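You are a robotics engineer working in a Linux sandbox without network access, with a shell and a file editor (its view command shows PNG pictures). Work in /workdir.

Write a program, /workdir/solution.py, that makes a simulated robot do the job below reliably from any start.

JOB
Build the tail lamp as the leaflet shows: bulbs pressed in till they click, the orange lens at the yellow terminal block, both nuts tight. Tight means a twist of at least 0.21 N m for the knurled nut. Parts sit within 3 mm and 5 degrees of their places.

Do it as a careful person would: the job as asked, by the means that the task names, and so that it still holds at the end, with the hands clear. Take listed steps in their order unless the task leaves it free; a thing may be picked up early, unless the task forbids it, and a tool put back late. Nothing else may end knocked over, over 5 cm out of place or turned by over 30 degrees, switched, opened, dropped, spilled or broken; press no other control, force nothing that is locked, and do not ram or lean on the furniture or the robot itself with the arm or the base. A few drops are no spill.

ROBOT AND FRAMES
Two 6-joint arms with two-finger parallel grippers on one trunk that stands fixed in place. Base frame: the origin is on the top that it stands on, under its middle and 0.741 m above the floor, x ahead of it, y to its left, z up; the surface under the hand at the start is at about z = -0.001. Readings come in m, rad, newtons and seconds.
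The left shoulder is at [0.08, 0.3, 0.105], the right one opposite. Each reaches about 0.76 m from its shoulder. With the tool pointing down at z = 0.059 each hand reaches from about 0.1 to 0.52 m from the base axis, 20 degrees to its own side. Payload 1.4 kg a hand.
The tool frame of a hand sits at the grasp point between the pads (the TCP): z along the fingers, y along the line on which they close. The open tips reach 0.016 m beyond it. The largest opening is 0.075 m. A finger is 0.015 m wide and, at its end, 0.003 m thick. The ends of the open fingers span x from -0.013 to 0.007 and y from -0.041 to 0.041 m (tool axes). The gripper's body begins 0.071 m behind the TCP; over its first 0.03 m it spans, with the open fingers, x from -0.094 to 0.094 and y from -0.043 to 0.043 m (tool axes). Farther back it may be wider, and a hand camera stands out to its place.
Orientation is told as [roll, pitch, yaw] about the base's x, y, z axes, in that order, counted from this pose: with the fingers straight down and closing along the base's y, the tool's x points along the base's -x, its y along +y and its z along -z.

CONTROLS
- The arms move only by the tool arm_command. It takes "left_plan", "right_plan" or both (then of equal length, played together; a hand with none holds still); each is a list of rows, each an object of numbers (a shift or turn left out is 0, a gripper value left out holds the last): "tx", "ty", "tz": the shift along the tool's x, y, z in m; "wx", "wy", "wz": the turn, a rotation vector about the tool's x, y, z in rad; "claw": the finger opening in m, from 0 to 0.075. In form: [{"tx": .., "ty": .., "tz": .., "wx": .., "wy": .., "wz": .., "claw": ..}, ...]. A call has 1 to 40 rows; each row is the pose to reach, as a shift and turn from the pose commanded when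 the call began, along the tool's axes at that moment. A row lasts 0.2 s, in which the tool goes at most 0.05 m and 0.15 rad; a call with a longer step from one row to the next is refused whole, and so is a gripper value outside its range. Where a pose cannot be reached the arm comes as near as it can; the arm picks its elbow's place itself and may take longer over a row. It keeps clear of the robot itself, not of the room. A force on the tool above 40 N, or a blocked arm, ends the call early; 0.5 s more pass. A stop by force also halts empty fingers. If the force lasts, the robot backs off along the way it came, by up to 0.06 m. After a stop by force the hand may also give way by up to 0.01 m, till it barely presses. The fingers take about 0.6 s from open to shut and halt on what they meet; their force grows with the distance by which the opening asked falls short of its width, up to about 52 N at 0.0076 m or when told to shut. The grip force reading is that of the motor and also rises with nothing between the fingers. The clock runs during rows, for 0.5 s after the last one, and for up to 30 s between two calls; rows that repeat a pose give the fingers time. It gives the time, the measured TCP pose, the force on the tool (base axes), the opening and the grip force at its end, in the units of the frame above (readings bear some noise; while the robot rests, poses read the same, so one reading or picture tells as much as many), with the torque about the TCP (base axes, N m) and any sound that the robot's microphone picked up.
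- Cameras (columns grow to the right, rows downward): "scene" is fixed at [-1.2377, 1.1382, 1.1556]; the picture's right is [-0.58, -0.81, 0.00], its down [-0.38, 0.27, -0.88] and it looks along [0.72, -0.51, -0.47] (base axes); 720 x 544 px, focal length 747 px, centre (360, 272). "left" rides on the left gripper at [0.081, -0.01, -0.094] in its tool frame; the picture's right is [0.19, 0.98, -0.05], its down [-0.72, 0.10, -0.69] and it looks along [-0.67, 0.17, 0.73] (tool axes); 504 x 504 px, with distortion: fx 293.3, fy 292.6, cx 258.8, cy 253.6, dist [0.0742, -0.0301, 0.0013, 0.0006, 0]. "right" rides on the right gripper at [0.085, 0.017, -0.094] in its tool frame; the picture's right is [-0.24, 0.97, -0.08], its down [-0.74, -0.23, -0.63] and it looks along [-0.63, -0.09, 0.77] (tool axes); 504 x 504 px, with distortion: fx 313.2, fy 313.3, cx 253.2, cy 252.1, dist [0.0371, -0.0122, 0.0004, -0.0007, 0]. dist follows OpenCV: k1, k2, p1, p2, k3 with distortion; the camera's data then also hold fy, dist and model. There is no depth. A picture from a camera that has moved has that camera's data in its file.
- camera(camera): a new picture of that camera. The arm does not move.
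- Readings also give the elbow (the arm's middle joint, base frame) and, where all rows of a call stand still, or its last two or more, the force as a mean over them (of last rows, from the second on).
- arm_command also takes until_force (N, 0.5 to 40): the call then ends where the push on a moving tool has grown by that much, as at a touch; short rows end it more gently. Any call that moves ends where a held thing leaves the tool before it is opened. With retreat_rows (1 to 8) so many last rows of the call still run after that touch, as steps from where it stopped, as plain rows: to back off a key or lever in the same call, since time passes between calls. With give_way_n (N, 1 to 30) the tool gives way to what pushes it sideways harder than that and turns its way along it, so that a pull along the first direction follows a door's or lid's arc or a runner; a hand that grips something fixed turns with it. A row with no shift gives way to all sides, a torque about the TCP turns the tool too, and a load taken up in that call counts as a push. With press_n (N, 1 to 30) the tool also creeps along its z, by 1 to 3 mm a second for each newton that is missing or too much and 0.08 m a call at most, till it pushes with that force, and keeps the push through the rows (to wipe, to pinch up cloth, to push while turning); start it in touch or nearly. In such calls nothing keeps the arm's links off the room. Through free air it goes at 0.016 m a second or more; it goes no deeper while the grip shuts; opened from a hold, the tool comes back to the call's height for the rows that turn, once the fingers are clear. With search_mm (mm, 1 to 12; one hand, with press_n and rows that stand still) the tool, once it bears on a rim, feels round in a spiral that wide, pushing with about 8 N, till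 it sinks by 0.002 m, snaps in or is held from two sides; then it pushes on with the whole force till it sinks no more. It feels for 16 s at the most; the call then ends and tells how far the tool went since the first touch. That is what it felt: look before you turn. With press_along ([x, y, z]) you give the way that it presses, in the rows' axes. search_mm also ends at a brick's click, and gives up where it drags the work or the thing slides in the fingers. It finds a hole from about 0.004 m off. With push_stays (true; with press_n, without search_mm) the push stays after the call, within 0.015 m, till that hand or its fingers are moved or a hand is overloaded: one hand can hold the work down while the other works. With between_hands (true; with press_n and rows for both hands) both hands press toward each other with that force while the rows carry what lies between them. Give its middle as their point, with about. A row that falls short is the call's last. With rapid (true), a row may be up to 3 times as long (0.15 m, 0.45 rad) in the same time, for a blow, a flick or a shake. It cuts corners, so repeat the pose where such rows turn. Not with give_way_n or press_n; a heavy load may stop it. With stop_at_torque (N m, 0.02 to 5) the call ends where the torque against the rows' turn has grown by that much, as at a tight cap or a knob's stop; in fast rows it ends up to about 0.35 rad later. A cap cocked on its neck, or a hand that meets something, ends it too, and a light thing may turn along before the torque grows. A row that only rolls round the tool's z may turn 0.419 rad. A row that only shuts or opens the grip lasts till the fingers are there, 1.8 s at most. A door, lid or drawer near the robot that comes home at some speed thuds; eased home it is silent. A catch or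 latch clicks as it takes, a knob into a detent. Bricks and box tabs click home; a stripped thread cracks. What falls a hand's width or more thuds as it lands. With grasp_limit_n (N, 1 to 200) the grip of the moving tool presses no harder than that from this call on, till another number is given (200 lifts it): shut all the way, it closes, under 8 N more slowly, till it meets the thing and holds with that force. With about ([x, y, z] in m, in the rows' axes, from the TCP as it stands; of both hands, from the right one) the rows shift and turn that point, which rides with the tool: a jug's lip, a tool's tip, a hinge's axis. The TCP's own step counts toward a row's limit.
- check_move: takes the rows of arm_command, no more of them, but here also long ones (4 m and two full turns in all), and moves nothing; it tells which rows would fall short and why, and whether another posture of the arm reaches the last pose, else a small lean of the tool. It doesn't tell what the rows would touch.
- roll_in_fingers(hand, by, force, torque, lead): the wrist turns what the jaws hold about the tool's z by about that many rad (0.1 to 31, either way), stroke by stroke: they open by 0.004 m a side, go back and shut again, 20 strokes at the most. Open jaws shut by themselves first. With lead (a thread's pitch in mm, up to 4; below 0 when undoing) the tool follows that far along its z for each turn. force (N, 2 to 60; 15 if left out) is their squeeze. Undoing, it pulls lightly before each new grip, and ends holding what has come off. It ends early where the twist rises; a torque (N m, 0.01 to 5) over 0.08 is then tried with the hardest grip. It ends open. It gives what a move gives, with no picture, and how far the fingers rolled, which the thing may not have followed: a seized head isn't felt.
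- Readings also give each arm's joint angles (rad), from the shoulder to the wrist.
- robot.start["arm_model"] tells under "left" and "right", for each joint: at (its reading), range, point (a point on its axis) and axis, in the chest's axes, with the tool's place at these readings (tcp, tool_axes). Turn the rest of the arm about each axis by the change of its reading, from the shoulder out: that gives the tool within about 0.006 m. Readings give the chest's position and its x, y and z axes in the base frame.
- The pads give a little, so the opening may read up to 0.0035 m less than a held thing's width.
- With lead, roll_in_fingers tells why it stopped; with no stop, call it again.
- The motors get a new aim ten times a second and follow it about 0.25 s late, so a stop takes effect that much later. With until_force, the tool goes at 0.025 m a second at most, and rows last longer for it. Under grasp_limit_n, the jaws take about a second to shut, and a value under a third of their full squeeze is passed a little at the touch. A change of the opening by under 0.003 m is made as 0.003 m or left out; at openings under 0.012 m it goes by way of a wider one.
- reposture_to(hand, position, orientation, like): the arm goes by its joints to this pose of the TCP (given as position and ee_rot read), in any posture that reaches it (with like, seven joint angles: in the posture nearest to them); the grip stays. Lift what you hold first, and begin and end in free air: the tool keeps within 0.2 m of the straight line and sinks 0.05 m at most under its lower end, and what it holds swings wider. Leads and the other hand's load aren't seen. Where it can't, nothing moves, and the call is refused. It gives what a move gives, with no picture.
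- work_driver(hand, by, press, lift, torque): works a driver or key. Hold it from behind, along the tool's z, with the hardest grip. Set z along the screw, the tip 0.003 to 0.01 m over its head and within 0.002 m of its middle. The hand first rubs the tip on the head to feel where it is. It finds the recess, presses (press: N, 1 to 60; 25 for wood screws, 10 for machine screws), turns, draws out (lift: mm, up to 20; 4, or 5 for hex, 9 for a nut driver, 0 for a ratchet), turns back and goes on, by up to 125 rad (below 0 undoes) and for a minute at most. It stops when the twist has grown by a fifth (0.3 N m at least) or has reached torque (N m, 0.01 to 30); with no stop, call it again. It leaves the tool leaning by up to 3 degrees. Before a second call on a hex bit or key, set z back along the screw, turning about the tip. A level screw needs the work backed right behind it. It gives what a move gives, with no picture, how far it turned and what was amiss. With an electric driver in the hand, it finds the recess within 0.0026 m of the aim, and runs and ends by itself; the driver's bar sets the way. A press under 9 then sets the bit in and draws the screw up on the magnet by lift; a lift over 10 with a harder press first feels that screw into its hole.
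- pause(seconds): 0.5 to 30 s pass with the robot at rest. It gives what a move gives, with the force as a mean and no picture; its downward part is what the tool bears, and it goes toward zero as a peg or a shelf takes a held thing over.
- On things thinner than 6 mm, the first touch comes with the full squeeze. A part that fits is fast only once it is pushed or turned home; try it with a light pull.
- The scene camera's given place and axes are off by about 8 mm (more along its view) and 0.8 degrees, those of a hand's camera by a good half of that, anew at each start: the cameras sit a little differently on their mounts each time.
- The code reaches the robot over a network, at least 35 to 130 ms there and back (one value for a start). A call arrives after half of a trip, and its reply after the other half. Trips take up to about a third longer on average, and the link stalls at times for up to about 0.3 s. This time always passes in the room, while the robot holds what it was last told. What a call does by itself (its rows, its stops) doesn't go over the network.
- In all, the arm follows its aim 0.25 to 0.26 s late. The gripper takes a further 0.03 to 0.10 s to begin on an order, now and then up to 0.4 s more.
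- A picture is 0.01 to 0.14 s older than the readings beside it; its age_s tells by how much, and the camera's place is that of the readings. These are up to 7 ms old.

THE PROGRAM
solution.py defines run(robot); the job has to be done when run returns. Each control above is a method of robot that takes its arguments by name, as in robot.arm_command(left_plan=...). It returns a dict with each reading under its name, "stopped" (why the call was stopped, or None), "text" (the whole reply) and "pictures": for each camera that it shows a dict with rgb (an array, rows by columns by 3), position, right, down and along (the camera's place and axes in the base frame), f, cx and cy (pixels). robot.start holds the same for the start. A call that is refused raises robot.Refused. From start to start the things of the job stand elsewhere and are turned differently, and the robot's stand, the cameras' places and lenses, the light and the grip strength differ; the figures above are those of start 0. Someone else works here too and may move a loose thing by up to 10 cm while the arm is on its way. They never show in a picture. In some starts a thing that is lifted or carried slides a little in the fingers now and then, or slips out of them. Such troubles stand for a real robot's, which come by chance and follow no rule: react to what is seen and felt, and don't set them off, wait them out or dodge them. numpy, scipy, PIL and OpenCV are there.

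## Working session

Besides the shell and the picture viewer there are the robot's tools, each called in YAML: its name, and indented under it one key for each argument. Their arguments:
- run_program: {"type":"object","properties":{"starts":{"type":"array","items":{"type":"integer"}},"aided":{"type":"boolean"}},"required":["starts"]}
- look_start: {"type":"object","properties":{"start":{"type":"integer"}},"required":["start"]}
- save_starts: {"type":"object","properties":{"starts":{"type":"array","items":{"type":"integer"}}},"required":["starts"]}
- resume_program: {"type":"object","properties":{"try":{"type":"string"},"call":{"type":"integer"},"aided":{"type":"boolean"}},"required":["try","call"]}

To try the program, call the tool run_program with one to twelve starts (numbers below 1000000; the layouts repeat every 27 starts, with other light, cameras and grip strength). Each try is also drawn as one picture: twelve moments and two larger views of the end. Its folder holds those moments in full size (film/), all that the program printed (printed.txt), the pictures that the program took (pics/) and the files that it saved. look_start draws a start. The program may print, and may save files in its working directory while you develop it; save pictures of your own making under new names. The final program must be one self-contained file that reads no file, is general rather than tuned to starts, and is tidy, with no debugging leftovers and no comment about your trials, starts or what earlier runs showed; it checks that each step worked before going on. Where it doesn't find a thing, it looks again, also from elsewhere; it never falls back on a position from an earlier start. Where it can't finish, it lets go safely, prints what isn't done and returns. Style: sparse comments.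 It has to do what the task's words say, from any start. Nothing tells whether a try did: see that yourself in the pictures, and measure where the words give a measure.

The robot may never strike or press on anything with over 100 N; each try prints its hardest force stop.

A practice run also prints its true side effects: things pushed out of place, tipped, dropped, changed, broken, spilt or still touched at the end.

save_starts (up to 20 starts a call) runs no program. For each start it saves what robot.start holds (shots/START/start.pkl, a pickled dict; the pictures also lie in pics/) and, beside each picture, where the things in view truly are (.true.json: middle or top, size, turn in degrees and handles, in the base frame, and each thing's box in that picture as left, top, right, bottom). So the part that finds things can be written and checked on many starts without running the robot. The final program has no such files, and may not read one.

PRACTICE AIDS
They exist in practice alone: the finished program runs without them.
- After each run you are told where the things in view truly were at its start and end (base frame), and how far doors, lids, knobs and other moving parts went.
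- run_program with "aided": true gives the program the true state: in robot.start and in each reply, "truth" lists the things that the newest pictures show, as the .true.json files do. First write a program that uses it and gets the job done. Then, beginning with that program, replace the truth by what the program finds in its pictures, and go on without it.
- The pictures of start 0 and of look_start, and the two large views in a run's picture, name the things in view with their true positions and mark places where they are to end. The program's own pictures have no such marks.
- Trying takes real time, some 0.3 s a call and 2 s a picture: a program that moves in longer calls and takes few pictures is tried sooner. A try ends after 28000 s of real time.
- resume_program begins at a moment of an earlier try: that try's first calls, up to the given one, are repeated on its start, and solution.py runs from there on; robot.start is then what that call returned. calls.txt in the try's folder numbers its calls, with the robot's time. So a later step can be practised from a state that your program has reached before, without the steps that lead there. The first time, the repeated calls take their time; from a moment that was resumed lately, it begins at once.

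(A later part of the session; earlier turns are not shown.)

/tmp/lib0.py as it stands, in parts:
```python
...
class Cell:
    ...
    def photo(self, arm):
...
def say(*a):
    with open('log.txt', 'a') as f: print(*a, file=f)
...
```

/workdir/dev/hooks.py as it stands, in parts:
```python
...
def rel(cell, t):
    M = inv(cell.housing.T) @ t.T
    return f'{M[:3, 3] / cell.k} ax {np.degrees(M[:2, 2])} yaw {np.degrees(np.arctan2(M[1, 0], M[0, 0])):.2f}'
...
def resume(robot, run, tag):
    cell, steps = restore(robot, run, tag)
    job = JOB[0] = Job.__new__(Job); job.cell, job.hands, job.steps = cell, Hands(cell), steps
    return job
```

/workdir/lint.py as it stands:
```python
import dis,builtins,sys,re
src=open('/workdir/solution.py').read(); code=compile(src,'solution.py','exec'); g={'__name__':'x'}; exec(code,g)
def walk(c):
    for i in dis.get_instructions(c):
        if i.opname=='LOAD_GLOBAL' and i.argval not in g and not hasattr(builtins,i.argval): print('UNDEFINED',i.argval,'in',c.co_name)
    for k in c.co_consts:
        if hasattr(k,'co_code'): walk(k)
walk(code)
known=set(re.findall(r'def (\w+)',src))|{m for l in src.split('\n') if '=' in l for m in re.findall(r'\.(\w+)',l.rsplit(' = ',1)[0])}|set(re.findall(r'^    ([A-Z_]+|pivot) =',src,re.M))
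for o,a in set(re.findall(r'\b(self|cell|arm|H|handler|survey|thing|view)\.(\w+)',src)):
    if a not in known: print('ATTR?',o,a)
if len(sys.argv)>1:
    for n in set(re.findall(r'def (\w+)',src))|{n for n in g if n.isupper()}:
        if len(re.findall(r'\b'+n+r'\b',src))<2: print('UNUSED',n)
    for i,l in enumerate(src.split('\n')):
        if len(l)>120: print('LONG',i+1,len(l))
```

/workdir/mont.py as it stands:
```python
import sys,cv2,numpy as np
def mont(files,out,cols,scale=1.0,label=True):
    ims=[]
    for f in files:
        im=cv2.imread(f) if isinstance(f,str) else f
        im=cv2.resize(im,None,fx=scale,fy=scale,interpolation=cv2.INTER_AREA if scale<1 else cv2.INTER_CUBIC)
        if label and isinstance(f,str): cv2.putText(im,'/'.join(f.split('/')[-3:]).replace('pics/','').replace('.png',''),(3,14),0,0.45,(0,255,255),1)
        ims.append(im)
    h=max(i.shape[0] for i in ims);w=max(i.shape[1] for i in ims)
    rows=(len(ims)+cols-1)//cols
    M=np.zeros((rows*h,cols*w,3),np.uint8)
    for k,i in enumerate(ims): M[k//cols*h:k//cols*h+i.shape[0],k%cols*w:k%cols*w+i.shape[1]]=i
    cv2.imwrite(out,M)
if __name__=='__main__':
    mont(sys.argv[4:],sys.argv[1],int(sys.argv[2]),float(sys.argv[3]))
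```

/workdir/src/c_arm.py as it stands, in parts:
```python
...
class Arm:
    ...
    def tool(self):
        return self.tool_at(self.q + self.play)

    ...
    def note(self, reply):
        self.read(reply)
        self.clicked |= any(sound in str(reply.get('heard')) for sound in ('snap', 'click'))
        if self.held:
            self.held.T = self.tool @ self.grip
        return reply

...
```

```bash
cd /workdir && cat src/f_survey.py src/g_hands.py
```

```text
# ---------------------------------------------------------------- finding the parts

def patches(z):
    return grid((-95, -84, -28, 28, 84, 95), (-19, 19), (z,))


MARKS = {**{f'{tint} lens': [(tint, ring(11, 27))] for tint in ('orange', 'red', 'white')},
         'nut': [('brass', ring(8, 16.3))], 'bulb': [('white', ring(8.5, 34))],
         'reflector': [], 'gasket': [('cork', patches(6.2))], 'bezel': [('black', patches(5))]}
LENSES = ('orange lens', 'red lens', 'white lens')
SMALL_PARTS = {**dict.fromkeys(LENSES, 1), 'bulb': 3, 'nut': 2}


def credit(thing, views, scene):
    """From 0 to 1, how well outline and colours bear the thing out."""
    P, good = agreement(thing, views, scene)
    share, count = good.sum() / (len(good) + 4), len(good)
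    if thing.kind in PLATES:
        x, y, _ = thing.local(P).T
        features = [good[(np.digitize(x, (-90, -28, 28, 90)) == i) & (np.abs(y) < 27)] for i in range(5)]
        shares = [feature.mean() for feature in features if len(feature) > 7]
        share = (share + min(shares)) / 2 + 0.05 if len(shares) > 2 else 0
    for tint, P in MARKS[thing.name]:
        shares, counts = tint_share(tint, thing.at(P), views, scene + [thing])
        share *= min(1, (shares @ counts + 1) / (counts.sum() + 1) / 0.6)
    return share * min(1, count / 25)


class Survey:
    def __init__(self, cell):
        self.cell = cell

    def run(self, views):
        cell = self.cell
        self.find_block(views)
        self.find_leaflet([view for view in views if view.arm is cell.right])
        cell.add('holders', cell.board.T)
        self.find_plates(PLATES, cell.board.at([505, 10, 10]))
        cell.park(cell.right)
        views = [view for view in views if view.arm is cell.left]
        views += [self.glance(cell.left, cell.board.at([x, y, 10]))
                  for x, y in ((130, 80), (-30, 110), (-160, 110), (-190, -40))]
        for name, count in SMALL_PARTS.items():
            self.search(name, self.places(cell.board.at([0, 30, 0]), (0.2, 0.28)), views, count)
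        cell.floor = cell.board.T[2, 3] + 0.04

    def find_plates(self, names, middle):
        cell, missing = self.cell, list(names)
        for azimuth, x, y in ((3.1, 0, 0), (-1.5, 0.04, 0), (1.5, -0.04, 0), (0, 0.08, 0.05), (3.1, 0, -0.08),
                              (-1.5, 0, 0.1), (3.1, 0.12, 0), (1.5, -0.08, 0)):
            view = self.glance(cell.right, middle + [x, y, 0], bearing(azimuth, 0.3), 0.3, 0.12)
            missing = [name for name in missing if not self.search(name, self.places(middle, (0.18, 0.12)), [view])]
            if not missing:
                break

    def glance(self, arm, point, toward=Z, distance=0.23, size=0.06):
        cell = self.cell
        view = cell.look(arm, point + ring(size, 0, 6), toward, distance, loose=0.45)
        cell.anchor([view])
        return view

    def find_block(self, views):
        """Turns the housing's frame so that the terminal block is at its negative end."""
        housing, spots = self.cell.housing, BLOCK + grid((-10, 0, 10), (-4, 2), (0,))
        here, there = (tint_share('brass', housing.at(spots * [s, s, 1]), views, [housing])[0].mean() for s in (1, -1))
        if abs(here - there) < 0.2:
            raise Setback('the yellow terminal block was not found')
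        if there > here:
            housing.T = housing.T @ pose(R=about(Z, np.pi))
        self.cell.add('block', housing.T).ride(housing)

    def find_leaflet(self, views):
        cell, guesses = self.cell, []
        leaflet, others = Thing('leaflet', np.eye(4), MM), [cell.housing]
        places = cell.board.at(grid(np.arange(0, 400, 4), np.arange(135, 300, 4), (2 - BOARD,)))
        for yaw in np.radians(np.arange(-6, 7, 2)):
            leaflet.T = pose(R=about(Z, yaw) @ cell.board.T[:3, :3] @ about(X, LEAFLET_LEAN))
            scores = sweep(leaflet, places, views, others, 2.5, tile=0.2)
            guesses += [(scores[i], shifted(leaflet.T, places[i])) for i in peaks(places, scores, 0.03, 2)]
        if best_fit(leaflet, best_of(guesses, 4), views, others, spread(0.004, 0.002, 0.01, 0.02)) > 0.35:
            cell.leaflet.T = leaflet.T

    def places(self, middle, half, step=0.003):
        P = middle + grid(*(np.arange(-h, h, step) for h in half), (0,))
        P[:, 2] = self.cell.ground(P)
        return P

    def proposals(self, name, places, views):
        cell, kind = self.cell, name.split()[-1]
        probe = Thing('glass' if kind == 'bulb' else kind, np.eye(4), cell.k)
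        tint, mark = ('white', 0 * Z) if kind == 'bulb' else (MARKS[name][0][0], MARKS[name][0][1][0] * cell.k)
        if kind == 'bulb':
            places = np.vstack([places + z * cell.k * Z for z in (GLASS_R, 18, GLASS)])
        for other in cell.things:
            places = places[other.distance(places + probe.pivot) > 0.003]
        shares, counts = tint_share(tint, places + mark, views, cell.things)
        places = places[shares >= 0.5]
        if not len(places):
            return []
        scores = sweep(probe, places, views, cell.things, 2.5)
        return [pose(places[i]) for i in peaks(places, scores, 0.014, 12 if kind == 'bulb' else 6) if scores[i] > 0.08]

    def plate_proposals(self, name, places, views):
        cell, guesses = self.cell, []
        probe = Thing(name, np.eye(4), cell.k)
        places = np.unique(np.round(places / 0.006), axis=0) * [0.006, 0.006, 0] + cell.board.at(10 * Z) * Z
        for yaw in np.radians(np.arange(-24, 25, 3)):
            probe.T = pose(R=about(Z, yaw) @ cell.board.T[:3, :3])
            scores = sweep(probe, places, views, [], 4, tile=0.15)
            guesses += [(scores[i], shifted(probe.T, places[i])) for i in peaks(places, scores, 0.02, 6)]
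        scores, poses = map(np.array, zip(*guesses))
        return poses[peaks(put(poses, np.outer([-0.1, 0.1], X)).reshape(-1, 6), scores, 0.03, 5)]

    def examine(self, thing, views):
        """Fits a proposed thing to the views, in whichever way it lies."""
        scene, T = self.cell.things, thing.T
        if thing.kind in PLATES:
            track(thing, views, scene, spread(0.003, 0.004, 0.04, 0.025), draws=600, count=2)
        elif thing.kind == 'bulb':
            glass = Thing('glass', T, thing.k)
            if best_fit(glass, [T], views, scene, spread(0.003, 0.004, 0, 0)) < 0.35:
                return 0
            thing.T = shifted(glass.T, -GLASS * thing.k * Z)
            axes = unit(np.vstack([Z] + [ring(1, z, 20) for z in (0.7, 0.18, -0.18)]))
            axes = axes[glass.T[2, 3] - GLASS * thing.k * axes[:, 2] > self.cell.table - 0.004]
            starts = [thing.T] + orient_bulb(thing, axes, views, scene)
            best_fit(thing, starts, views, scene, spread(0.003, 0.004, 0.12, 0.12))
        elif 0.25 < best_fit(thing, [T], views, scene, spread(0.003, 0.004, 0.04, 0)) < 0.72:
            guesses, upright = [], thing.T
            places = T[:3, 3] + grid(*[np.arange(-12, 13, 1.5)] * 2, np.arange(-6, 7, 2)) * MM
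            for R in turn(ring(0.24, 0)):
                thing.T = pose(R=R)
                scores = sweep(thing, places, views, [], 1.5, tile=1)
                guesses.append((scores.max(), pose(places[scores.argmax()], R)))
            best_fit(thing, [upright] + best_of(guesses, 2), views, scene, spread(0.003, 0.004, 0.1, 0))
        return credit(thing, views, scene) * len(views) / (len(views) + 0.3)

    def search(self, name, places, views, wanted=1):
        """Adds up to so many things of that name that the views show at the places."""
        cell, found, taken = self.cell, [], []
        for T in (self.plate_proposals if name in PLATES else self.proposals)(name, places, views):
            thing = Thing(name.split()[-1], T, cell.k, name)
            near = sorted((v for v in views if v.sees(T[:3, 3])), key=lambda v: norm(v.eye - T[:3, 3]))[:6]
            if near:
                found.append((self.examine(thing, near), thing))
        for merit, thing in sorted(found, key=lambda entry: -entry[0]):
            if len(taken) < wanted and merit > 0.55 and all(t.distance(thing.pivot) > 0.006 for t in taken):
                taken.append(thing)
                cell.racks.setdefault(name, thing.T)
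        cell.things += taken
        return taken

    def hunt(self, name):
        """Looks for a missing part, first where it was seen last, then all over the table."""
        cell = self.cell
        last = cell.last_seen.get(name, cell.board.T)[:3, 3]
        spots = cell.board.at(grid((-280, -120, 40, 200, 360, 520), (-70, 90), (0,)))
        for spot in [np.r_[last[:2], spots[0, 2]], *sorted(spots, key=lambda spot: norm(spot - last))]:
            arm = cell.left if spot[1] > -0.03 else cell.right
            cell.park(cell.other(arm))
            azimuth = np.arctan2(*(arm.base - spot)[1::-1]) + RNG.uniform(-0.5, 0.5)
            views = [self.glance(arm, spot, bearing(azimuth + side, 0.4), 0.25) for side in (-1, 1)]
            found = self.search(name, self.places(spot, (0.16, 0.16)), views)
            if found:
                return found
        raise Setback(f'the {name} was not found')


# ---------------------------------------------------------------- handling the parts

HOVER = 0.04
PAD = np.array([0, 0, 0.0115])
ROUGH = (1.2 * MM, 1.2 * MM, 0.04)
WIDTH = {'lens': 41, 'bulb': 22, 'nut': 26, **dict.fromkeys(PLATES, 56)}
SQUEEZE = {'lens': 25, 'bulb': 35, 'nut': 30, **dict.fromkeys(PLATES, 35)}
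FINGERTIPS_AT = {'lens': 11, 'nut': 6, **dict.fromkeys(PLATES, -3.5)}


def feet(kind):
    return np.outer(STUDS, X) if kind in PLATES else ring(WIDTH[kind] / 2.5, 0, 4)


def grips(thing, most):
    """The ways to hold a part leaning by up to so many degrees, as its poses in the tool's frame, and their costs."""
    kind, k = thing.kind, thing.k
    tilt, offset = grid(np.radians(np.arange(-most, most + 1, 5)), (0, 20, 40, 55, 70, 85) if kind in PLATES else (0,)).T
    overhang = (TIP - PAD[2]) * np.cos(tilt) + np.maximum(0.007 * np.sin(tilt), -0.004 * np.sin(tilt))
    height = GLASS * k if kind == 'bulb' else FINGERTIPS_AT[kind] * k + overhang
    held_at = np.outer(offset * k, -X) + np.outer(height, Z)
    return pose(PAD, about(Y, tilt) @ FINGERS_DOWN) @ pose(-held_at), (tilt / 0.5) ** 2 + (offset / 60) ** 2


class Hands:
    def __init__(self, cell):
        self.cell = cell

    def postures(self, arm, thing, T, ways, lift=HOVER):
        """For each way to hold a part that is at T: the cost of its best turn about its own axis, that pose,
        and the room beside the fingers."""
        cell, gap, flat = self.cell, WIDTH[thing.kind] * thing.k + 0.006, thing.kind in PLATES
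        if not flat:
            T = pose(T[:3, 3], swing(Z, T[:3, 2]) @ about(Z, np.arctan2(T[1, 2], T[0, 2])))
        poses = T @ pose(R=about(Z, np.arange(0, 6.28, np.pi if flat else np.pi / 12)))
        tools = shifted(poses @ inv(ways)[:, None], 0.006 * flat * Z).reshape(-1, 4, 4)
        q, above = arm.joints_for(tools), arm.joints_for(shifted(tools, lift * Z))
        leeway = np.minimum(arm.leeway(q), arm.leeway(above))
        cost, room, ok = np.full(len(q), np.inf), np.zeros(len(q)), np.flatnonzero(leeway > 0.04)
        for posture in (q, above):
            ok = ok[cell.clearance(arm, posture[ok], gap, [thing], cell.table, False) > 0] if len(ok) else ok
        if len(ok):
            beneath = [cell.board] + [part for part in cell.lamp if part.reach > 0.1]
            room[ok] = cell.clearance(arm, q[ok], gap, [thing] + beneath, -1, False)
            cost[ok] = (5 * np.exp(-room / 0.004) + 4 * np.exp(-leeway / 0.15) + 0.1 * q[:, 5] ** 2
                        + (between(tools[:, :3, 2], -Z) / 0.5) ** 2 + (tools[:, 2, 1] / 0.2) ** 2)[ok]
        cost, room = cost.reshape(len(ways), -1), room.reshape(len(ways), -1)
        best = cost.argmin(1)
        return cost.min(1), poses[best], room[np.arange(len(ways)), best]

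    def plan(self, arm, thing, T, goal=None, lift=HOVER):
        """The best grip on a part at T that also serves at the goal: cost, the part's pose, the grip, the opening."""
        most = {'bulb': 100, 'nut': 35 if goal is None else 0}.get(thing.kind, 35)
        ways, awkward = grips(thing, most)
        cost, poses, room = self.postures(arm, thing, T, ways)
        cost += 0.1 * awkward if goal is None else awkward + self.postures(arm, thing, goal, ways, lift)[0]
        best = cost.argmin()
        gap = WIDTH[thing.kind] * thing.k + np.clip(room[best] + 0.003, 0.005, 0.016)
        return cost[best], poses[best], ways[best], min(gap, 0.075)

    def grasp(self, arm, thing, plan):
        cell, flat = self.cell, thing.kind in PLATES
        _, thing.T, grip, gap = plan
        cell.travel(arm, arm.joints_for(shifted(thing.T @ inv(grip), HOVER * Z)), gap)
        view = cell.photo(arm)
        track(thing, [view], cell.things, spread(0.0025, 0.001 + 0.002 * flat, 0.02, 0.03), draws=400, count=1)
        if credit(thing, [view], cell.things) < 0.45:
            raise Lost(thing, 'is no longer where it was seen')
        tool = thing.T @ inv(grip)
        arm.glide(shifted(tool, 0.02 * Z))
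        arm.settle(shifted(tool, 0.02 * Z), [PAD], (1.5 * MM, 4 * MM, 0.05), 4)
        arm.glide(shifted(tool, 0.001 * Z), 0.03)
        arm.settle(tool, [PAD], ROUGH, 5)
        if arm.error(tool, [PAD], (0.003, 0.0035 + 0.003 * flat, 0.1)) > 1:
            raise Lost(thing, 'could not be reached as it lies')
        arm.fingers(0, SQUEEZE[thing.kind])
        if abs(arm.gap + 0.001 - WIDTH[thing.kind] * thing.k) > 0.004:
            raise Lost(thing, 'was missed by the fingers')
        arm.held, arm.grip, arm.clicked = thing, inv(arm.tool) @ thing.T, False
        arm.grip[1, 3] -= put(arm.grip @ inv(grip), PAD)[1]

    def lift(self, arm):
        arm.glide(shifted(arm.tool, HOVER * Z), 0.04)
        self.check_hold(arm, self.cell.photo(arm))

    def hold_down(self, arm, spots, force):
        """Presses shut fingertips on one of the spots, the earlier in the list the better."""
        cell = self.cell
        index, tilt, aside, spin = grid(range(len(spots)), np.arange(0, 1.2, 0.1), (-0.6, -0.3, 0, 0.3, 0.6),
                                        np.arange(0, 6.2, 0.52)).T
        P = spots[index.astype(int)]
        back = bearing(np.arctan2(*(arm.base - spots[0])[1::-1]) + aside, tilt).T
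        tools = pose(P, swing(Z, back) @ about(Z, spin) @ FINGERS_DOWN) @ pose(-TIP * Z)
        q, above = (arm.joints_for(shifted(tools, z * Z)) for z in (0.016, HOVER))
        leeway = np.minimum(arm.leeway(q), arm.leeway(above))
        ok = np.flatnonzero(leeway > 0.1)
        ok = ok[np.argsort((0.2 * index + 2 * tilt + aside ** 2 + 0.2 * q[:, 5] ** 2 + 0.2 / leeway)[ok])][:400]
        ok = [i for i in ok if cell.clearance(arm, np.array([q[i], above[i]]), 0, floor=cell.table).min() > 0.006]
        tool = tools[ok[cell.travel(arm, above[ok], 0.003)]]
        arm.glide(shifted(tool, 0.012 * Z))
        arm.glide(shifted(tool, -0.003 * Z), 0.02, free=False)
        arm.press(-force * Z, put(arm.tool, TIP * Z), steps=8)

    def holds(self, arm):
        return arm.held is not None and arm.gap > WIDTH[arm.held.kind] * arm.held.k - 0.008

    def hold_doubt(self, arm):
        lean = 0.06 if arm.held.kind == 'bulb' else 0.02
        A = np.kron(np.eye(2), arm.tool[:3, :3])
        A[:3, 3:] = np.cross(arm.tool[:3, :3].T, arm.held.pivot - put(arm.tool, PAD)).T
        return A @ np.diag([0.0012, 0.0004, 0.0012, lean, 0.06, lean]) ** 2 @ A.T

    def check_hold(self, arm, view):
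        """Finds how the part sits in the hand from the hand's own picture."""
        thing, scene, tool = arm.held, self.cell.things, view.T @ inv(arm.mount)
        start = shifted(thing.T, -put(inv(tool), thing.pivot)[1] * tool[:3, 1])
        for widen in (1, 9) if self.holds(arm) else ():
            thing.T = start
            if track(thing, [view], scene, widen * self.hold_doubt(arm), draws=200 * widen, count=2) > 0.55:
                arm.grip = inv(tool) @ thing.T
                return
        raise Setback(f'the {thing.name} has slipped')

    def observe(self, arm):
        """Finds the lamp, the hand and what it holds from both cameras."""
        cell, thing = self.cell, arm.held
        views = [cell.photo(arm), cell.photo(cell.other(arm))]
        self.check_hold(arm, views[0])
        thing.ride(views[0])
        cell.anchor(views)
        if thing.kind == 'bulb':
            axes = unit(np.vstack([ring(0.2 * i, 1, 6 * i) for i in (1, 2, 3)])) @ thing.T[:3, :3].T
            starts = [thing.T] + orient_bulb(thing, axes, views, cell.things)
            best_fit(thing, starts, views, cell.things, 2 * self.hold_doubt(arm))
        cell.anchor(views, {thing: self.hold_doubt(arm)})
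        thing.ride(None)
        arm.trim = views[0].T @ inv(arm.tool @ arm.mount) @ arm.trim
        arm.grip = inv(arm.tool) @ thing.T
        return views

    def release(self, arm):
        thing = arm.held
        arm.relax()
        arm.held = None
        arm.fingers(WIDTH[thing.kind] * thing.k + 0.01)
        arm.rise(0.03)

    def resting_places(self, thing):
        """Poses in which the part could be laid down."""
        cell = self.cell
        if thing.kind in PLATES:
            return [cell.racks[thing.kind]]
        spots = cell.board.at(grid(np.arange(-170, 171, 20), np.arange(-90, 91, 20), (0,)))
        room = np.min([t.distance(spots + 0.01 * Z) for t in cell.things if t not in (thing, cell.board)], 0)
        handy = np.minimum(room, 0.06) - 0.15 * np.abs(norm(spots - cell.left.base, axis=1) - 0.3)
        attitudes = [np.eye(4)]
        if thing.kind == 'bulb':
            lying = swing(Z, ring(1, 0.18))
            attitudes += list(pose(GLASS_R * thing.k * Z, lying) @ pose(-GLASS * thing.k * Z))
        return [shifted(T, spots[i]) for i in peaks(spots, handy, 0.06, 4) if room[i] > 0.03 for T in attitudes]

    def set_down(self, arm, goal=None):
        """Lays the held part down, best where the left hand can take it on to the goal."""
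        cell, thing, options = self.cell, arm.held, []
        for T in self.resting_places(thing):
            cost, poses, _ = self.postures(arm, thing, shifted(T, 0.002 * Z), arm.grip[None])
            if np.isfinite(cost[0]):
                onward = 0 if goal is None or arm is cell.right else self.plan(arm, thing, T, goal)[0]
                options.append((-cost[0] - min(onward, 100), shifted(poses[0] @ inv(arm.grip), -0.003 * Z)))
        if not options:
            raise Setback(f'there is no place to lay the {thing.name} down')
        tools = np.array(best_of(options, 6))
        chosen = cell.travel(arm, arm.joints_for(shifted(tools, HOVER * Z)))
        arm.glide(tools[chosen], 0.03, free=False)
        self.release(arm)
```

```bash
cd /workdir && cat src/h_job.py dev/hooks.py dev/r_p5.py dev/r_x.py dev/dbg.py dev/lib.py build.sh lg ed.py
```

```text
# ---------------------------------------------------------------- fitting one part

# Heights of a part's underside above the housing's foot, in mm: seated, on the rim of its entry, and safely past that.
SEAT = {'reflector': 25, 'bulb': 14, 'gasket': 29, 'lens': 28.5, 'bezel': 38, 'nut': 43}
RIM = {'reflector': 56, 'bulb': 25, 'gasket': 56, 'lens': 35, 'bezel': 59, 'nut': 56}
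ENTERED = {'reflector': 53, 'bulb': 19.5, 'gasket': 53, 'lens': 32, 'bezel': 53, 'nut': 57}
ABOVE = {**dict.fromkeys(PLATES, 80), 'bulb': 50, 'lens': 66, 'nut': 70}
OVERTRAVEL = {'lens': 0.01, 'bulb': 0.01, 'nut': 0.008, **dict.fromkeys(PLATES, 0.016)}


class Fitting:
    """One step of the leaflet: a part of that name goes into its seat, x mm along the housing."""

    def __init__(self, cell, name, x):
        self.cell, self.hands, self.survey = cell, Hands(cell), Survey(cell)
        self.name, self.kind, self.x = name, name.split()[-1], x
        self.arm = self.thing = None

    def seat(self, thing=None, height=None):
        """The seat in the housing's frame, or a pose at that height over it, turned as near as may be to the thing."""
        R = np.eye(3) if thing is None else (inv(self.cell.housing.T) @ thing.T)[:3, :3]
        R = about(Z, np.pi * (R[0, 0] < 0)) if self.kind in PLATES else swing(R[:, 2], Z) @ R
        return pose(np.array([self.x, 0, height or SEAT[self.kind]]) * self.cell.k, R)

    @property
    def goal(self):
        return self.cell.housing.T @ self.seat()

    @property
    def lift(self):
        return (ABOVE[self.kind] - SEAT[self.kind] - 6) * self.cell.k

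    def place_of(self, thing):
        """How far the part is off the seat's axis, and how high its underside is at its lowest and highest, in mm."""
        P = self.cell.housing.local(thing.at(feet(self.kind)))
        off = P - put(self.seat(thing), feet(self.kind) * thing.k) / thing.k
        return norm(off[:, :2], axis=1).max(), P[:, 2].min(), P[:, 2].max()

    def has_entered(self, thing):
        off, _, high = self.place_of(thing)
        return off < 6 and high < ENTERED[self.kind]

    def attempt(self):
        self.take()
        if not self.has_entered(self.thing):
            self.hands.lift(self.arm)
            self.bring()
            self.enter()
        {'bulb': self.click_in, 'nut': self.screw_on}.get(self.kind, self.lay_in)()
        self.verify()

    def take(self):
        cell, hands = self.cell, self.hands
        loose = [thing for thing in cell.things if thing.name == self.name and thing.seat is None]
        loose = [thing for thing in loose if self.has_entered(thing)] or loose or self.survey.hunt(self.name)
        arms = cell.arms[::-1] if self.kind in PLATES else cell.arms
        for goal, arm in itertools.product((self.goal, None), arms):
            cell.park(cell.other(arm))
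            plans = {thing: hands.plan(arm, thing, thing.T, goal, self.lift) for thing in loose}
            thing = min(plans, key=lambda thing: plans[thing][0])
            if np.isfinite(plans[thing][0]):
                self.arm, self.thing = arm, thing
                hands.grasp(arm, thing, plans[thing])
                if goal is not None:
                    return
                hands.lift(arm)
                raise Setback(f'the {self.name} has to be laid down and gripped anew')
        raise Lost(loose[0], 'cannot be gripped as it lies')

    def bring(self):
        """Carries the part over its seat, and the other hand's camera to where it sees both."""
        cell, arm, other = self.cell, self.arm, self.cell.other(self.arm)
        cost, poses, _ = self.hands.postures(arm, self.thing, shifted(self.goal, 0.003 * Z), arm.grip[None], self.lift)
        if np.isinf(cost[0]):
            raise Setback(f'the {self.name} cannot be set in as it is held')
        cell.travel(arm, arm.joints_for(shifted(poses[0] @ inv(arm.grip), (self.lift + 0.003) * Z)))
        points = put(shifted(self.goal, 0.6 * self.lift * Z), np.vstack([feet(self.kind), ring(35, 0, 4)]) * cell.k)
        azimuth = np.arctan2(*(other.base - points.mean(0))[1::-1])
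        cell.travel(other, cell.vantages(other, points, bearing(azimuth, 0.9), 0.18, ignore=cell.things), 0.075)

    def move_to(self, height, beyond=0.0):
        """Moves the part to that height on the seat's axis; if the aim lies beyond it, it may bear on something."""
        T = shifted(self.cell.housing.T @ self.seat(self.thing, height) @ inv(self.arm.grip), -beyond * Z)
        self.arm.glide(T, 0.02 if beyond else 0.03, free=not beyond)

    def enter(self):
        """Lowers the part into its entry; where it lands on the rim, lifts it and aims anew."""
        arm, rim = self.arm, RIM[self.kind]
        for _ in range(12):
            self.hands.observe(arm)
            off, low, _ = self.place_of(self.thing)
            if off > 25:
                self.bring()
            elif off > 4 and low < rim + 2:
                arm.rise(0.02)
            elif off > 4:
                self.move_to(max(low, rim + 12))
            else:
                self.move_to(rim + 5)
                self.move_to(rim, OVERTRAVEL[self.kind])
                if self.kind == 'bulb':
                    arm.press(-6 * Z, self.thing.pivot)
                else:
                    self.hands.observe(arm)
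                if self.has_entered(self.thing):
                    return
                self.move_to(rim + 14)
        raise Setback(f'the {self.name} does not go in')

    def lay_in(self):
        self.move_to(SEAT[self.kind], 0.003)
        self.hands.release(self.arm)

    def click_in(self):
        arm, bulb, hands = self.arm, self.thing, self.hands
        if between(arm.tool[:3, 2], -Z) > 0.4:
            hands.release(arm)
            bulb.T = self.cell.housing.T @ self.seat(bulb, SEAT['bulb'] + 3)
            self.take()
        for force in (8, 13, 18, 23, 27, 31, 34):
            if not self.arm.clicked:
                self.arm.press(-force * Z, bulb.pivot)
        hands.release(self.arm)

    def screw_on(self):
        raise NotImplementedError

    def verify(self):
        """Checks with both cameras that the part is in its seat; from then on it counts as part of the lamp."""
        cell, thing = self.cell, self.thing
        views = [cell.photo(arm) for arm in cell.arms]
        thing.seat = self.seat(thing)
        thing.ride(cell.housing)
        cell.anchor(views)
        doubt = spread(0.001, 0.002, 0.02, 0.005)
        share = track(thing, views, cell.things, doubt, draws=400, count=2)
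        off, low, high = self.place_of(thing)
        if share < 0.45 or off > 2.5 or max(high - SEAT[self.kind], SEAT[self.kind] - low) > 1.8:
            thing.ride(None).seat = None
            raise Lost(thing, 'does not sit in its place')


# ---------------------------------------------------------------- the job

class Job:
    ATTEMPTS = 8

    def __init__(self, robot):
        self.cell = Cell(robot)
        self.hands = Hands(self.cell)
        self.steps = ([('reflector', 0)] + [('bulb', x) for x in SOCKETS] + [('gasket', 0)]
                      + list(zip(LENSES, SOCKETS)) + [('bezel', 0)] + [('nut', x) for x in STUDS])

    def prepare(self):
        calibration = Calibration(self.cell)
        calibration.run()
        Survey(self.cell).run([view for view, *_ in calibration.sightings])

    def work(self):
        while self.steps:
            fitting = Fitting(self.cell, *self.steps[0])
            self.persist(fitting.attempt, fitting)
            del self.steps[0]

    def persist(self, action, fitting=None):
        for _ in range(self.ATTEMPTS):
            try:
                return action()
            except Setback as setback:
                print(f'Setback: {setback}.')
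                self.recover(setback, fitting and fitting.goal)
        raise Setback('too many attempts failed')

    def recover(self, setback, goal=None):
        """Gets both hands empty and up in free air, and forgets where the parts in doubt are."""
        cell = self.cell
        doubtful = {arm.held for arm in cell.arms} | {getattr(setback, 'thing', None)}
        for arm in cell.arms:
            if self.hands.holds(arm):
                arm.relax()
                arm.rise(0.04)
                cell.park(cell.other(arm))
                self.hands.set_down(arm, goal)
            elif arm.tool[2, 3] < cell.floor + 0.05:
                arm.relax()
                arm.fingers(arm.gap + 0.008)
                arm.rise(0.04)
            arm.held = None
        for thing in doubtful - {None}:
            cell.last_seen[thing.name] = thing.T
            cell.things.remove(thing)


def run(robot):
    job = Job(robot)
    job.prepare()
    job.work()
class Spy:
    def __init__(self, robot, n=0):
        self.r, self.n, self.start, self.Refused, self.log, self.truth = robot, n, robot.start, robot.Refused, [], {}
    def __getattr__(self, name):
        f = getattr(self.r, name)
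        def call(**k):
            self.n += 1
            r = f(**k)
            for t in r.get('truth', []): self.truth[t['name']] = t
            if name == 'check_move':
                if 'fall short' in r['text']: say(self.n, 'CHECK', r['text'][:260])
            elif name != 'camera':
                self.log.append((self.n, name, k, {a: b for a, b in r.items() if a not in ('pictures', 'truth')}))
                odd = {a: b for a, b in r.items() if not a.startswith(('left_', 'right_', 'chest', 'time', 'text', 'pictures', 'truth')) and 'joints allow' not in a and b}
                if odd: say(self.n, name, odd)
            return r
        return call
SHOT = [0]
def snap(cell, views, things, tag, point=None, scale=2):
    ims = [overlay(v, things, cell.things, scale, None if point is None else (point, 800)) for v in views]
    SHOT[0] += 1; cv2.imwrite(f'o{cell.robot.n:04d}_{tag.replace(" ", "_")}.jpg', np.hstack(ims))
def rel(cell, t):
    M = inv(cell.housing.T) @ t.T
    return f'{M[:3, 3] / cell.k} ax {np.degrees(M[:2, 2])} yaw {np.degrees(np.arctan2(M[1, 0], M[0, 0])):.2f}'
def _wrap(cls, name, after):
    f = getattr(cls, name)
    def g(self, *a, **k):
        r = f(self, *a, **k); after(self, r, *a, **k); return r
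    setattr(cls, name, g)
def _obs(self, views, arm):
    c, t = self.cell, arm.held
    dump((c, views, t, arm), c.robot, f'd{c.robot.n:04d}_obs.pkl')
    say(c.robot.n, 'observe', t.name, rel(c, t), 'sup', np.array([support(x, [v], c.things) for x in (t, c.housing) for v in views]).ravel(), 'trim', twist_of(arm.trim, arm.tool[:3, 3]) * 1e3, 'grip', arm.grip[:3, 3] * 1e3, np.degrees(turn_of(arm.grip[:3, :3] @ FINGERS_DOWN)), 'H', c.housing.T[:2, 3] * 1e3)
    snap(c, views, c.lamp + [t], 'obs_' + t.name, *((None, 2) if t.kind in PLATES else (t.T[:3, 3], 3)))
_wrap(Hands, 'observe', _obs)
_settle = Arm.settle
def settle(self, T, points, tol, *a, **k):
    n, e = self.robot.n, self.error(T, points, tol); r = _settle(self, T, points, tol, *a, **k)
    say(self.robot.n, '  settle', self.side, f'{e:.1f} -> {self.error(T, points, tol):.1f} in', self.robot.n - n, ((put(T, points) - put(self.tool, points)) * 1e3).ravel()); return r
Arm.settle = settle
_track = track
def track(thing, views, scene, doubt, **k):
    T = thing.T; r = _track(thing, views, scene, doubt, **k)
    caller = sys._getframe(1).f_code.co_name
    if caller != 'examine':
        if caller != 'check_hold' or r < 0.65: say('  track', caller, thing.name, f'{r:.2f} credit {credit(thing, views, scene) if thing.name in MARKS else 0:.2f}', twist_of(thing.T @ inv(T), thing.pivot) * 1e3)
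        if caller != 'check_hold' or r < 0.65: snap(CELL[0], views, [thing], caller + '_' + thing.name)
        if caller == 'verify': say(CELL[0].robot.n, 'VERIFY', thing.name, f'{r:.2f}', rel(CELL[0], thing))
        if caller != 'check_hold' or r < 0.6: dump((CELL[0], views, thing, T), CELL[0].robot, f'd{CELL[0].robot.n:04d}_{caller}.pkl')
    return r
CELL = [None]
def save(cell, tag, *more):
    dump((cell, cell.robot.n, cell.robot.start, more), cell.robot, f'ck_{tag}.pkl'); say('CHECKPOINT', tag, cell.robot.n)
def restore(robot, run, tag):
    spy = Spy(robot)
    cell, spy.n, spy.start, more = load(f'/workdir/runs/{run}_start{os.getcwd().split("start")[-1].split("_")[0]}/ck_{tag}.pkl', spy)
    CELL[0] = cell
    return (cell, *more)
def holes(cell, t):
    M = inv(cell.housing.T) @ t.T
    P = put(M, np.outer(STUDS, X) * cell.k) / cell.k
    P = P[np.argsort(P[:, 0])]
    return f'{(P - np.outer(STUDS, X) - 55.9 * Z).ravel()} roll {np.degrees(M[1, 2]):.1f}'
def _before(cls, name, before):
    f = getattr(cls, name)
    def g(self, *a, **k):
        before(self, *a, **k); return f(self, *a, **k)
    setattr(cls, name, g)
JOB = [None]
def _att(self):
    say(self.cell.robot.n, 'STEP', self.name, self.x, f'cpu {time.process_time():.0f}'); save(self.cell, f'{self.cell.robot.n}', JOB[0].steps)
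_before(Fitting, 'attempt', _att)
_before(Fitting, 'enter', lambda s: save(s.cell, f'{s.cell.robot.n}', JOB[0].steps))
_before(Fitting, 'screw_on', lambda s: save(s.cell, f'{s.cell.robot.n}', JOB[0].steps))
_before(Job, 'recover', lambda s, e, *a: say(s.cell.robot.n, 'SETBACK', e))
_before(Hands, 'grasp', lambda s, arm, t, plan: say(s.cell.robot.n, 'GRASP', arm.side, t.name, t.pivot * 1e3, t.axis, f'cost {plan[0]:.1f} tilt', np.degrees(plan[2][0, 2]).round(), 'gap', round(plan[3] * 1e3)))
_examine = Survey.examine
SEEN = []
def examine(self, thing, views):
    r = _examine(self, thing, views); SEEN.append((r, thing)); return r
Survey.examine = examine
def _search(self, r, name, places, views, wanted=1):
    c = self.cell; say(c.robot.n, 'SEARCH', name, [t.pivot * 1e3 for t in r], np.array(sorted([m for m, _ in SEEN])[::-1][:wanted + 2]), f'cpu {time.process_time():.0f}'); SEEN.clear()
    if sys._getframe(2).f_code.co_name == 'hunt':
        snap(c, views, r + c.lamp, 'hunt_' + name); dump((c, views, name, places[::7], r), c.robot, f'd{c.robot.n:04d}_hunt.pkl')
_wrap(Survey, 'search', _search)
def begin(robot):
    job = JOB[0] = Job(Spy(robot)); CELL[0] = job.cell; job.prepare(); save(job.cell, 'survey', job.steps)
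    return job
def resume(robot, run, tag):
    cell, steps = restore(robot, run, tag)
    job = JOB[0] = Job.__new__(Job); job.cell, job.hands, job.steps = cell, Hands(cell), steps
    return job
def run(robot):
    try: begin(robot).work()
    except Exception: say(traceback.format_exc())
    pickle.dump(CELL[0].robot.log, open('calls.pkl', 'wb'))
def run(robot):
    job = resume(robot, '027', '457'); cell = job.cell; H = job.hands; R, L = cell.right, cell.left
    try:
        f = Fitting(cell, 'bezel', 0); f.take(); b = f.thing
        inward = b.T[:3, 1] * np.sign(b.local(cell.racks['gasket'][:3, 3])[1]); axis = np.cross(Z, inward)
        R.fingers(0, 200); edge = b.T[:3, 3] + 28 * cell.k * inward
        T0 = R.tool; ims = [cell.photo(R).rgb]
        for a in (0, 0.04, 0.08, 0.12, 0.16, 0.2, 0.25):
            R.press(-15 * Z, put(R.tool, PAD), twist(np.r_[0, 0, 0, a * axis], edge) @ T0); x = twist_of(R.tool @ inv(T0), edge); say(a, x * 1e3, R.force, cell.robot.log[-1][3]['right_moment'], R.gap)
        ims += [cell.photo(R).rgb]
        R.relax(); R.glide(shifted(T0, 0.02 * Z), 0.03); say('lift', twist_of(R.tool @ inv(T0), T0[:3, 3]) * 1e3, R.force, cell.robot.log[-1][3]['right_moment'], R.gap)
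        ims += [cell.photo(R).rgb]
        cv2.imwrite('side.jpg', np.hstack(ims)[..., ::-1])
    except Exception: say(traceback.format_exc())

# ======== dev only
import pickle, time, os, sys, traceback
np.set_printoptions(suppress=True, linewidth=200, precision=2)
def overlay(view, things, scene, scale=2, crop=None):
    im = cv2.resize(np.uint8(view.rgb[..., ::-1]), None, fx=scale, fy=scale, interpolation=cv2.INTER_CUBIC)
    im = (255 * (im / 255.) ** 0.8).astype(np.uint8)
    m = cv2.resize(view.free, None, fx=scale, fy=scale, interpolation=cv2.INTER_NEAREST)
    cv2.drawContours(im, cv2.findContours(m, cv2.RETR_LIST, cv2.CHAIN_APPROX_SIMPLE)[0], -1, (255, 255, 0), 1)
    for t in things:
        P, _ = outline(t, view, scene)
        col = {'housing': (0, 0, 255), 'board': (255, 0, 255), 'leaflet': (255, 0, 255)}.get(t.kind, (255, 60, 0) if t.reach < .05 else (0, 255, 0))
        for p in view.project(P): cv2.circle(im, tuple(np.round(((p + .5) * scale - .5) * 16).astype(int)), 16, col, -1, cv2.LINE_AA, 4)
    if crop is not None:
        c = np.clip(view.project(crop[0]), 0, 503) * scale
        im = cv2.getRectSubPix(im, (crop[1], crop[1]), (float(c[0]), float(c[1])))
    return im
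def _vget(self):
    d = dict(self.__dict__); d['maps'] = {}; d['distances'] = None; d.pop('image'); d['free'] = np.packbits(d['free']); return d
def _vset(self, d):
    self.__dict__.update(d); self.image = cv2.GaussianBlur(self.rgb.astype(np.float32), (0, 0), 0.7); self.free = np.unpackbits(self.free).reshape(self.rgb.shape[:2])
View.__getstate__, View.__setstate__ = _vget, _vset
class _P(pickle.Pickler):
    def persistent_id(self, o):
        if o is self.robot: return 'robot'
        if isinstance(o, type) and globals().get(o.__name__) is o and o.__module__ == View.__module__: return 'cls:' + o.__name__
class _U(pickle.Unpickler):
    def persistent_load(self, k): return self.robot if k == 'robot' else globals()[k[4:]]
def dump(obj, robot, name):
    with open(name, 'wb') as f:
        p = _P(f); p.robot = robot; p.dump(obj)
def load(name, robot=None):
    with open(name, 'rb') as f:
        u = _U(f); u.robot = robot; return u.load()
def say(*a):
    with open('log.txt', 'a') as f: print(*a, file=f)
def _tset(self, d):
    if 'T' in d: d['relative'] = d.pop('T'); d['carrier'] = None
    self.seat = None; self.__dict__.update(d); self.shape = SHAPES[self.kind]
Thing.__setstate__ = _tset
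import sys, subprocess, os
os.environ['OMP_NUM_THREADS']='1'
subprocess.run(['bash','-c','cat src/[a-h]_*.py dev/dbg.py > /tmp/lib0.py'],cwd='/workdir'); sys.path.insert(0,'/tmp')
from lib0 import *
class R:
    class Refused(Exception): pass
    def check_move(self, **k): return {'text': 'ok'}
def get(run, name):
    r = R(); r.start = load(f'/workdir/runs/{run}/ck_survey.pkl', r)[2] if os.path.exists(f'/workdir/runs/{run}/ck_survey.pkl') else None
    return load(f'/workdir/runs/{run}/{name}.pkl', r)
def rel(cell, t):
    M = inv(cell.housing.T) @ t.T
    return f'{M[:3, 3] / cell.k} ax {np.degrees(M[:2, 2])} yaw {np.degrees(np.arctan2(M[1, 0], M[0, 0])):.2f}'
#!/bin/bash
cd /workdir; cat src/[a-h]_*.py > solution.py
for f in "$@"; do cat dev/$f.py >> solution.py; done
python3 lint.py
#!/bin/bash
# lg RUN START [tail] [width]
grep -v "CHECKPOINT\|^    \|^  File\|^\['hous\|^Traceback" /workdir/runs/$1_start$2/log.txt | grep -v "settle.* in [012] " | sed "s/  */ /g; s/, 'stopped in.*//" | tail -n ${3:-30} | cut -c1-${4:-200}
def sub(path, old, new):
    path='/workdir/src/'+[f for f in __import__('os').listdir('/workdir/src') if f.startswith(path+'_')][0] if len(path)==1 else path
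    s=open(path).read(); assert s.count(old)==1,(path,s.count(old),old); open(path,'w').write(s.replace(old,new))
def cut(path, a, b, new):
    path='/workdir/src/'+[f for f in __import__('os').listdir('/workdir/src') if f.startswith(path+'_')][0] if len(path)==1 else path
    s=open(path).read(); assert s.count(a)==1,(a,s.count(a)); i=s.index(a); j=len(s) if b is None else s.index(b,i+1); open(path,'w').write(s[:i]+new+s[j:])
```

```bash
cd /workdir && cat > dev/r_x.py <<'EOF'
def run(robot):
    tag = {'1': '443', '20': '437'}[os.getcwd().split('start')[-1].split('_')[0]]
    job = resume(robot, '027', tag); cell = job.cell; H = job.hands; R, L = cell.right, cell.left
    try:
        nut = L.held; say(L.q, L.gap, rel(cell, nut))
        for i in range(3):
            r = L.note(cell.robot.roll_in_fingers(hand='left', by=15, force=15, torque=0.3, lead=1.0))
            say(r['text']); say(L.q, L.tool[:3, 3] * 1e3)
            views = [cell.photo(a) for a in cell.arms]
            cv2.imwrite(f'side{i}.jpg', np.hstack([v.rgb for v in views])[..., ::-1])
    except Exception: say(traceback.format_exc())
EOF
./build.sh dbg hooks r_x
```

```text
(no output)
```

resume_program:
  try: "027_start1"
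  call: 443

```text
start 1: the program ran to its end; ended at 633 s after 9 calls; force stops 0; side effects: the hand isn't clear of tl nut0; picture: runs/032_start1/film.png
truly, at the start (base frame, m): lamp housing middle [0.233, 0.138, 0.031], turned -88.0 degrees; reflector plate middle [0.252, -0.292, 0.014], turned -88.0 degrees; cork gasket middle [0.325, -0.292, 0.015], turned 91.0 degrees; lamp bezel middle [0.403, -0.288, 0.013], turned 92.0 degrees; orange lens middle [0.349, 0.03, 0.016], turned -134.0 degrees; red lens middle [0.361, 0.23, 0.016], turned -75.0 degrees; white lens middle [0.324, 0.12, 0.016], turned -130.0 degrees; push-in bulb middle [0.247, 0.33, 0.021], turned -164.0 degrees; push-in bulb middle [0.305, 0.332, 0.021], turned -61.0 degrees; push-in bulb middle [0.407, 0.308, 0.012], turned 116.0 degrees; knurled nut middle [0.323, 0.371, 0.01], turned 153.0 degrees; knurled nut middle [0.383, 0.404, 0.01], turned -7.0 degrees; plate board middle [0.323, -0.29, 0.003], turned -88.0 degrees; lamp board middle [0.309, 0.215, 0.002], turned -88.0 degrees; tail lamp leaflet middle [0.602, -0.009, 0.126], turned -89.0 degrees
truly, at the end (base frame, m): lamp housing middle [0.233, 0.138, 0.031], turned -88.0 degrees; reflector plate middle [0.242, 0.138, 0.029], turned 91.0 degrees; cork gasket middle [0.241, 0.139, 0.035], turned -88.0 degrees; lamp bezel middle [0.241, 0.138, 0.042], turned -88.0 degrees; orange lens middle [0.24, 0.198, 0.046], turned -111.0 degrees; red lens middle [0.24, 0.138, 0.046], turned -139.0 degrees; white lens middle [0.244, 0.079, 0.046], turned -171.0 degrees; knurled nut middle [0.238, 0.258, 0.061], turned -18.0 degrees; knurled nut middle [0.383, 0.404, 0.01], turned -7.0 degrees; lamp board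 middle [0.309, 0.215, 0.002], turned -88.0 degrees; tail lamp leaflet middle [0.602, -0.009, 0.126], turned -89.0 degrees; plate board middle [0.323, -0.29, 0.003], turned -88.0 degrees
```

```bash
cd /workdir && cat runs/032_start1/log.txt; ls runs/032_start1; tail -12 runs/032_start1/calls.txt | cut -c1-250; python3 mont.py v/a.jpg 1 1 runs/032_start1/side*.jpg
```

```text
[ 0.48 -0.21  2.23  1.14  1.67 -0.75] 0.0264 [-112.41   -0.28   48.44] ax [ 1.73 -0.12] yaw 14.41
444 roll_in_fingers {'stopped': 'the grip shut on nothing', 'fingers rolled': 0.873, 'strokes': 1}
time_s: 628.0
left_position: [0.2343, 0.2615, 0.0959]
left_ee_rot: [-0.064, 0.085, -2.578]
left_contact_force: [0.1, 0.2, 0.9]
left_mean force: [-0.05, -0.35, 0.63]
left_moment: [-0.02, 0.02, -0.03]
left_finger_gap: 0.0
left_grip_force: 0.1
left_joint angles: [0.541, -0.463, 0.0, 2.313, 1.312, 1.677, -2.032]
left_elbow: [-0.0239, 0.3499, 0.3409]
right_position: [0.2444, 0.075, 0.1456]
right_ee_rot: [0.66, -0.105, 0.169]
right_contact_force: [-1.5, -3.4, -0.9]
right_mean force: [-1.96, -2.69, -1.3]
right_moment: [-0.03, -0.03, 0.02]
right_finger_gap: 0.075
right_grip_force: 0.0
right_joint angles: [0.88, 0.204, 0.0, 1.681, 0.724, 1.147, 0.792]
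right_elbow: [0.1068, -0.2429, 0.3638]
chest position: [0.0, -0.0, 0.1051]
chest axes: [[1.0, 0.0, 0.0], [0.0, 1.0, 0.0], [0.0, 0.0, 1.0]]
fingers rolled: 0.873
strokes: 1
stopped: the grip shut on nothing
[ 0.54 -0.46  2.31  1.31  1.68 -2.04] [235.52 252.86  94.19]
447 roll_in_fingers {'stopped': 'the jaws are shut, and hold nothing'}
time_s: 630.4
left_position: [0.2343, 0.2615, 0.0959]
left_ee_rot: [-0.064, 0.085, -2.578]
left_contact_force: [1.1, 0.3, 0.2]
left_mean force: [0.08, -0.34, 0.35]
left_moment: [0.01, 0.0, 0.01]
left_finger_gap: 0.0
left_grip_force: 0.1
left_joint angles: [0.541, -0.463, 0.0, 2.313, 1.312, 1.677, -2.032]
left_elbow: [-0.0239, 0.3499, 0.3409]
right_position: [0.2444, 0.075, 0.1457]
right_ee_rot: [0.66, -0.105, 0.169]
right_contact_force: [-1.2, -2.2, -0.9]
right_mean force: [-1.97, -2.58, -1.03]
right_moment: [-0.06, -0.04, -0.03]
right_finger_gap: 0.075
right_grip_force: 0.0
right_joint angles: [0.88, 0.204, 0.0, 1.681, 0.724, 1.147, 0.792]
right_elbow: [0.1068, -0.2429, 0.3638]
chest position: [0.0, -0.0, 0.1051]
chest axes: [[1.0, 0.0, 0.0], [0.0, 1.0, 0.0], [0.0, 0.0, 1.0]]
fingers rolled: 0.0
strokes: 0
stopped: the jaws are shut, and hold nothing
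[ 0.54 -0.46  2.31  1.31  1.68 -2.04] [235.52 252.86  94.19]
450 roll_in_fingers {'stopped': 'the jaws are shut, and hold nothing'}
time_s: 632.7
left_position: [0.2343, 0.2615, 0.0959]
left_ee_rot: [-0.064, 0.085, -2.578]
left_contact_force: [0.1, -0.8, 0.6]
left_mean force: [0.11, -0.09, 0.64]
left_moment: [0.0, -0.01, 0.03]
left_finger_gap: 0.0
left_grip_force: 0.0
left_joint angles: [0.541, -0.463, 0.0, 2.313, 1.312, 1.677, -2.032]
left_elbow: [-0.0239, 0.3499, 0.3409]
right_position: [0.2444, 0.075, 0.1457]
right_ee_rot: [0.66, -0.105, 0.169]
right_contact_force: [-1.7, -2.7, -0.9]
right_mean force: [-2.09, -2.63, -1.07]
right_moment: [-0.07, -0.01, 0.02]
right_finger_gap: 0.075
right_grip_force: 0.1
right_joint angles: [0.88, 0.204, 0.0, 1.681, 0.724, 1.147, 0.792]
right_elbow: [0.1068, -0.2429, 0.3638]
chest position: [0.0, -0.0, 0.1051]
chest axes: [[1.0, 0.0, 0.0], [0.0, 1.0, 0.0], [0.0, 0.0, 1.0]]
fingers rolled: 0.0
strokes: 0
stopped: the jaws are shut, and hold nothing
[ 0.54 -0.46  2.31  1.31  1.68 -2.04] [235.52 252.86  94.19]
calls.txt
film
film.png
log.txt
pics
printed.txt
side0.jpg
side1.jpg
side2.jpg
solution.py
441 577.0 s arm_command
442 577.1 s camera
443 577.2 s camera
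444 628.0 s roll_in_fingers
445 628.1 s camera
446 628.2 s camera
447 630.4 s roll_in_fingers
448 630.5 s camera
449 630.6 s camera
450 632.7 s roll_in_fingers
451 632.8 s camera
452 632.9 s camera
```

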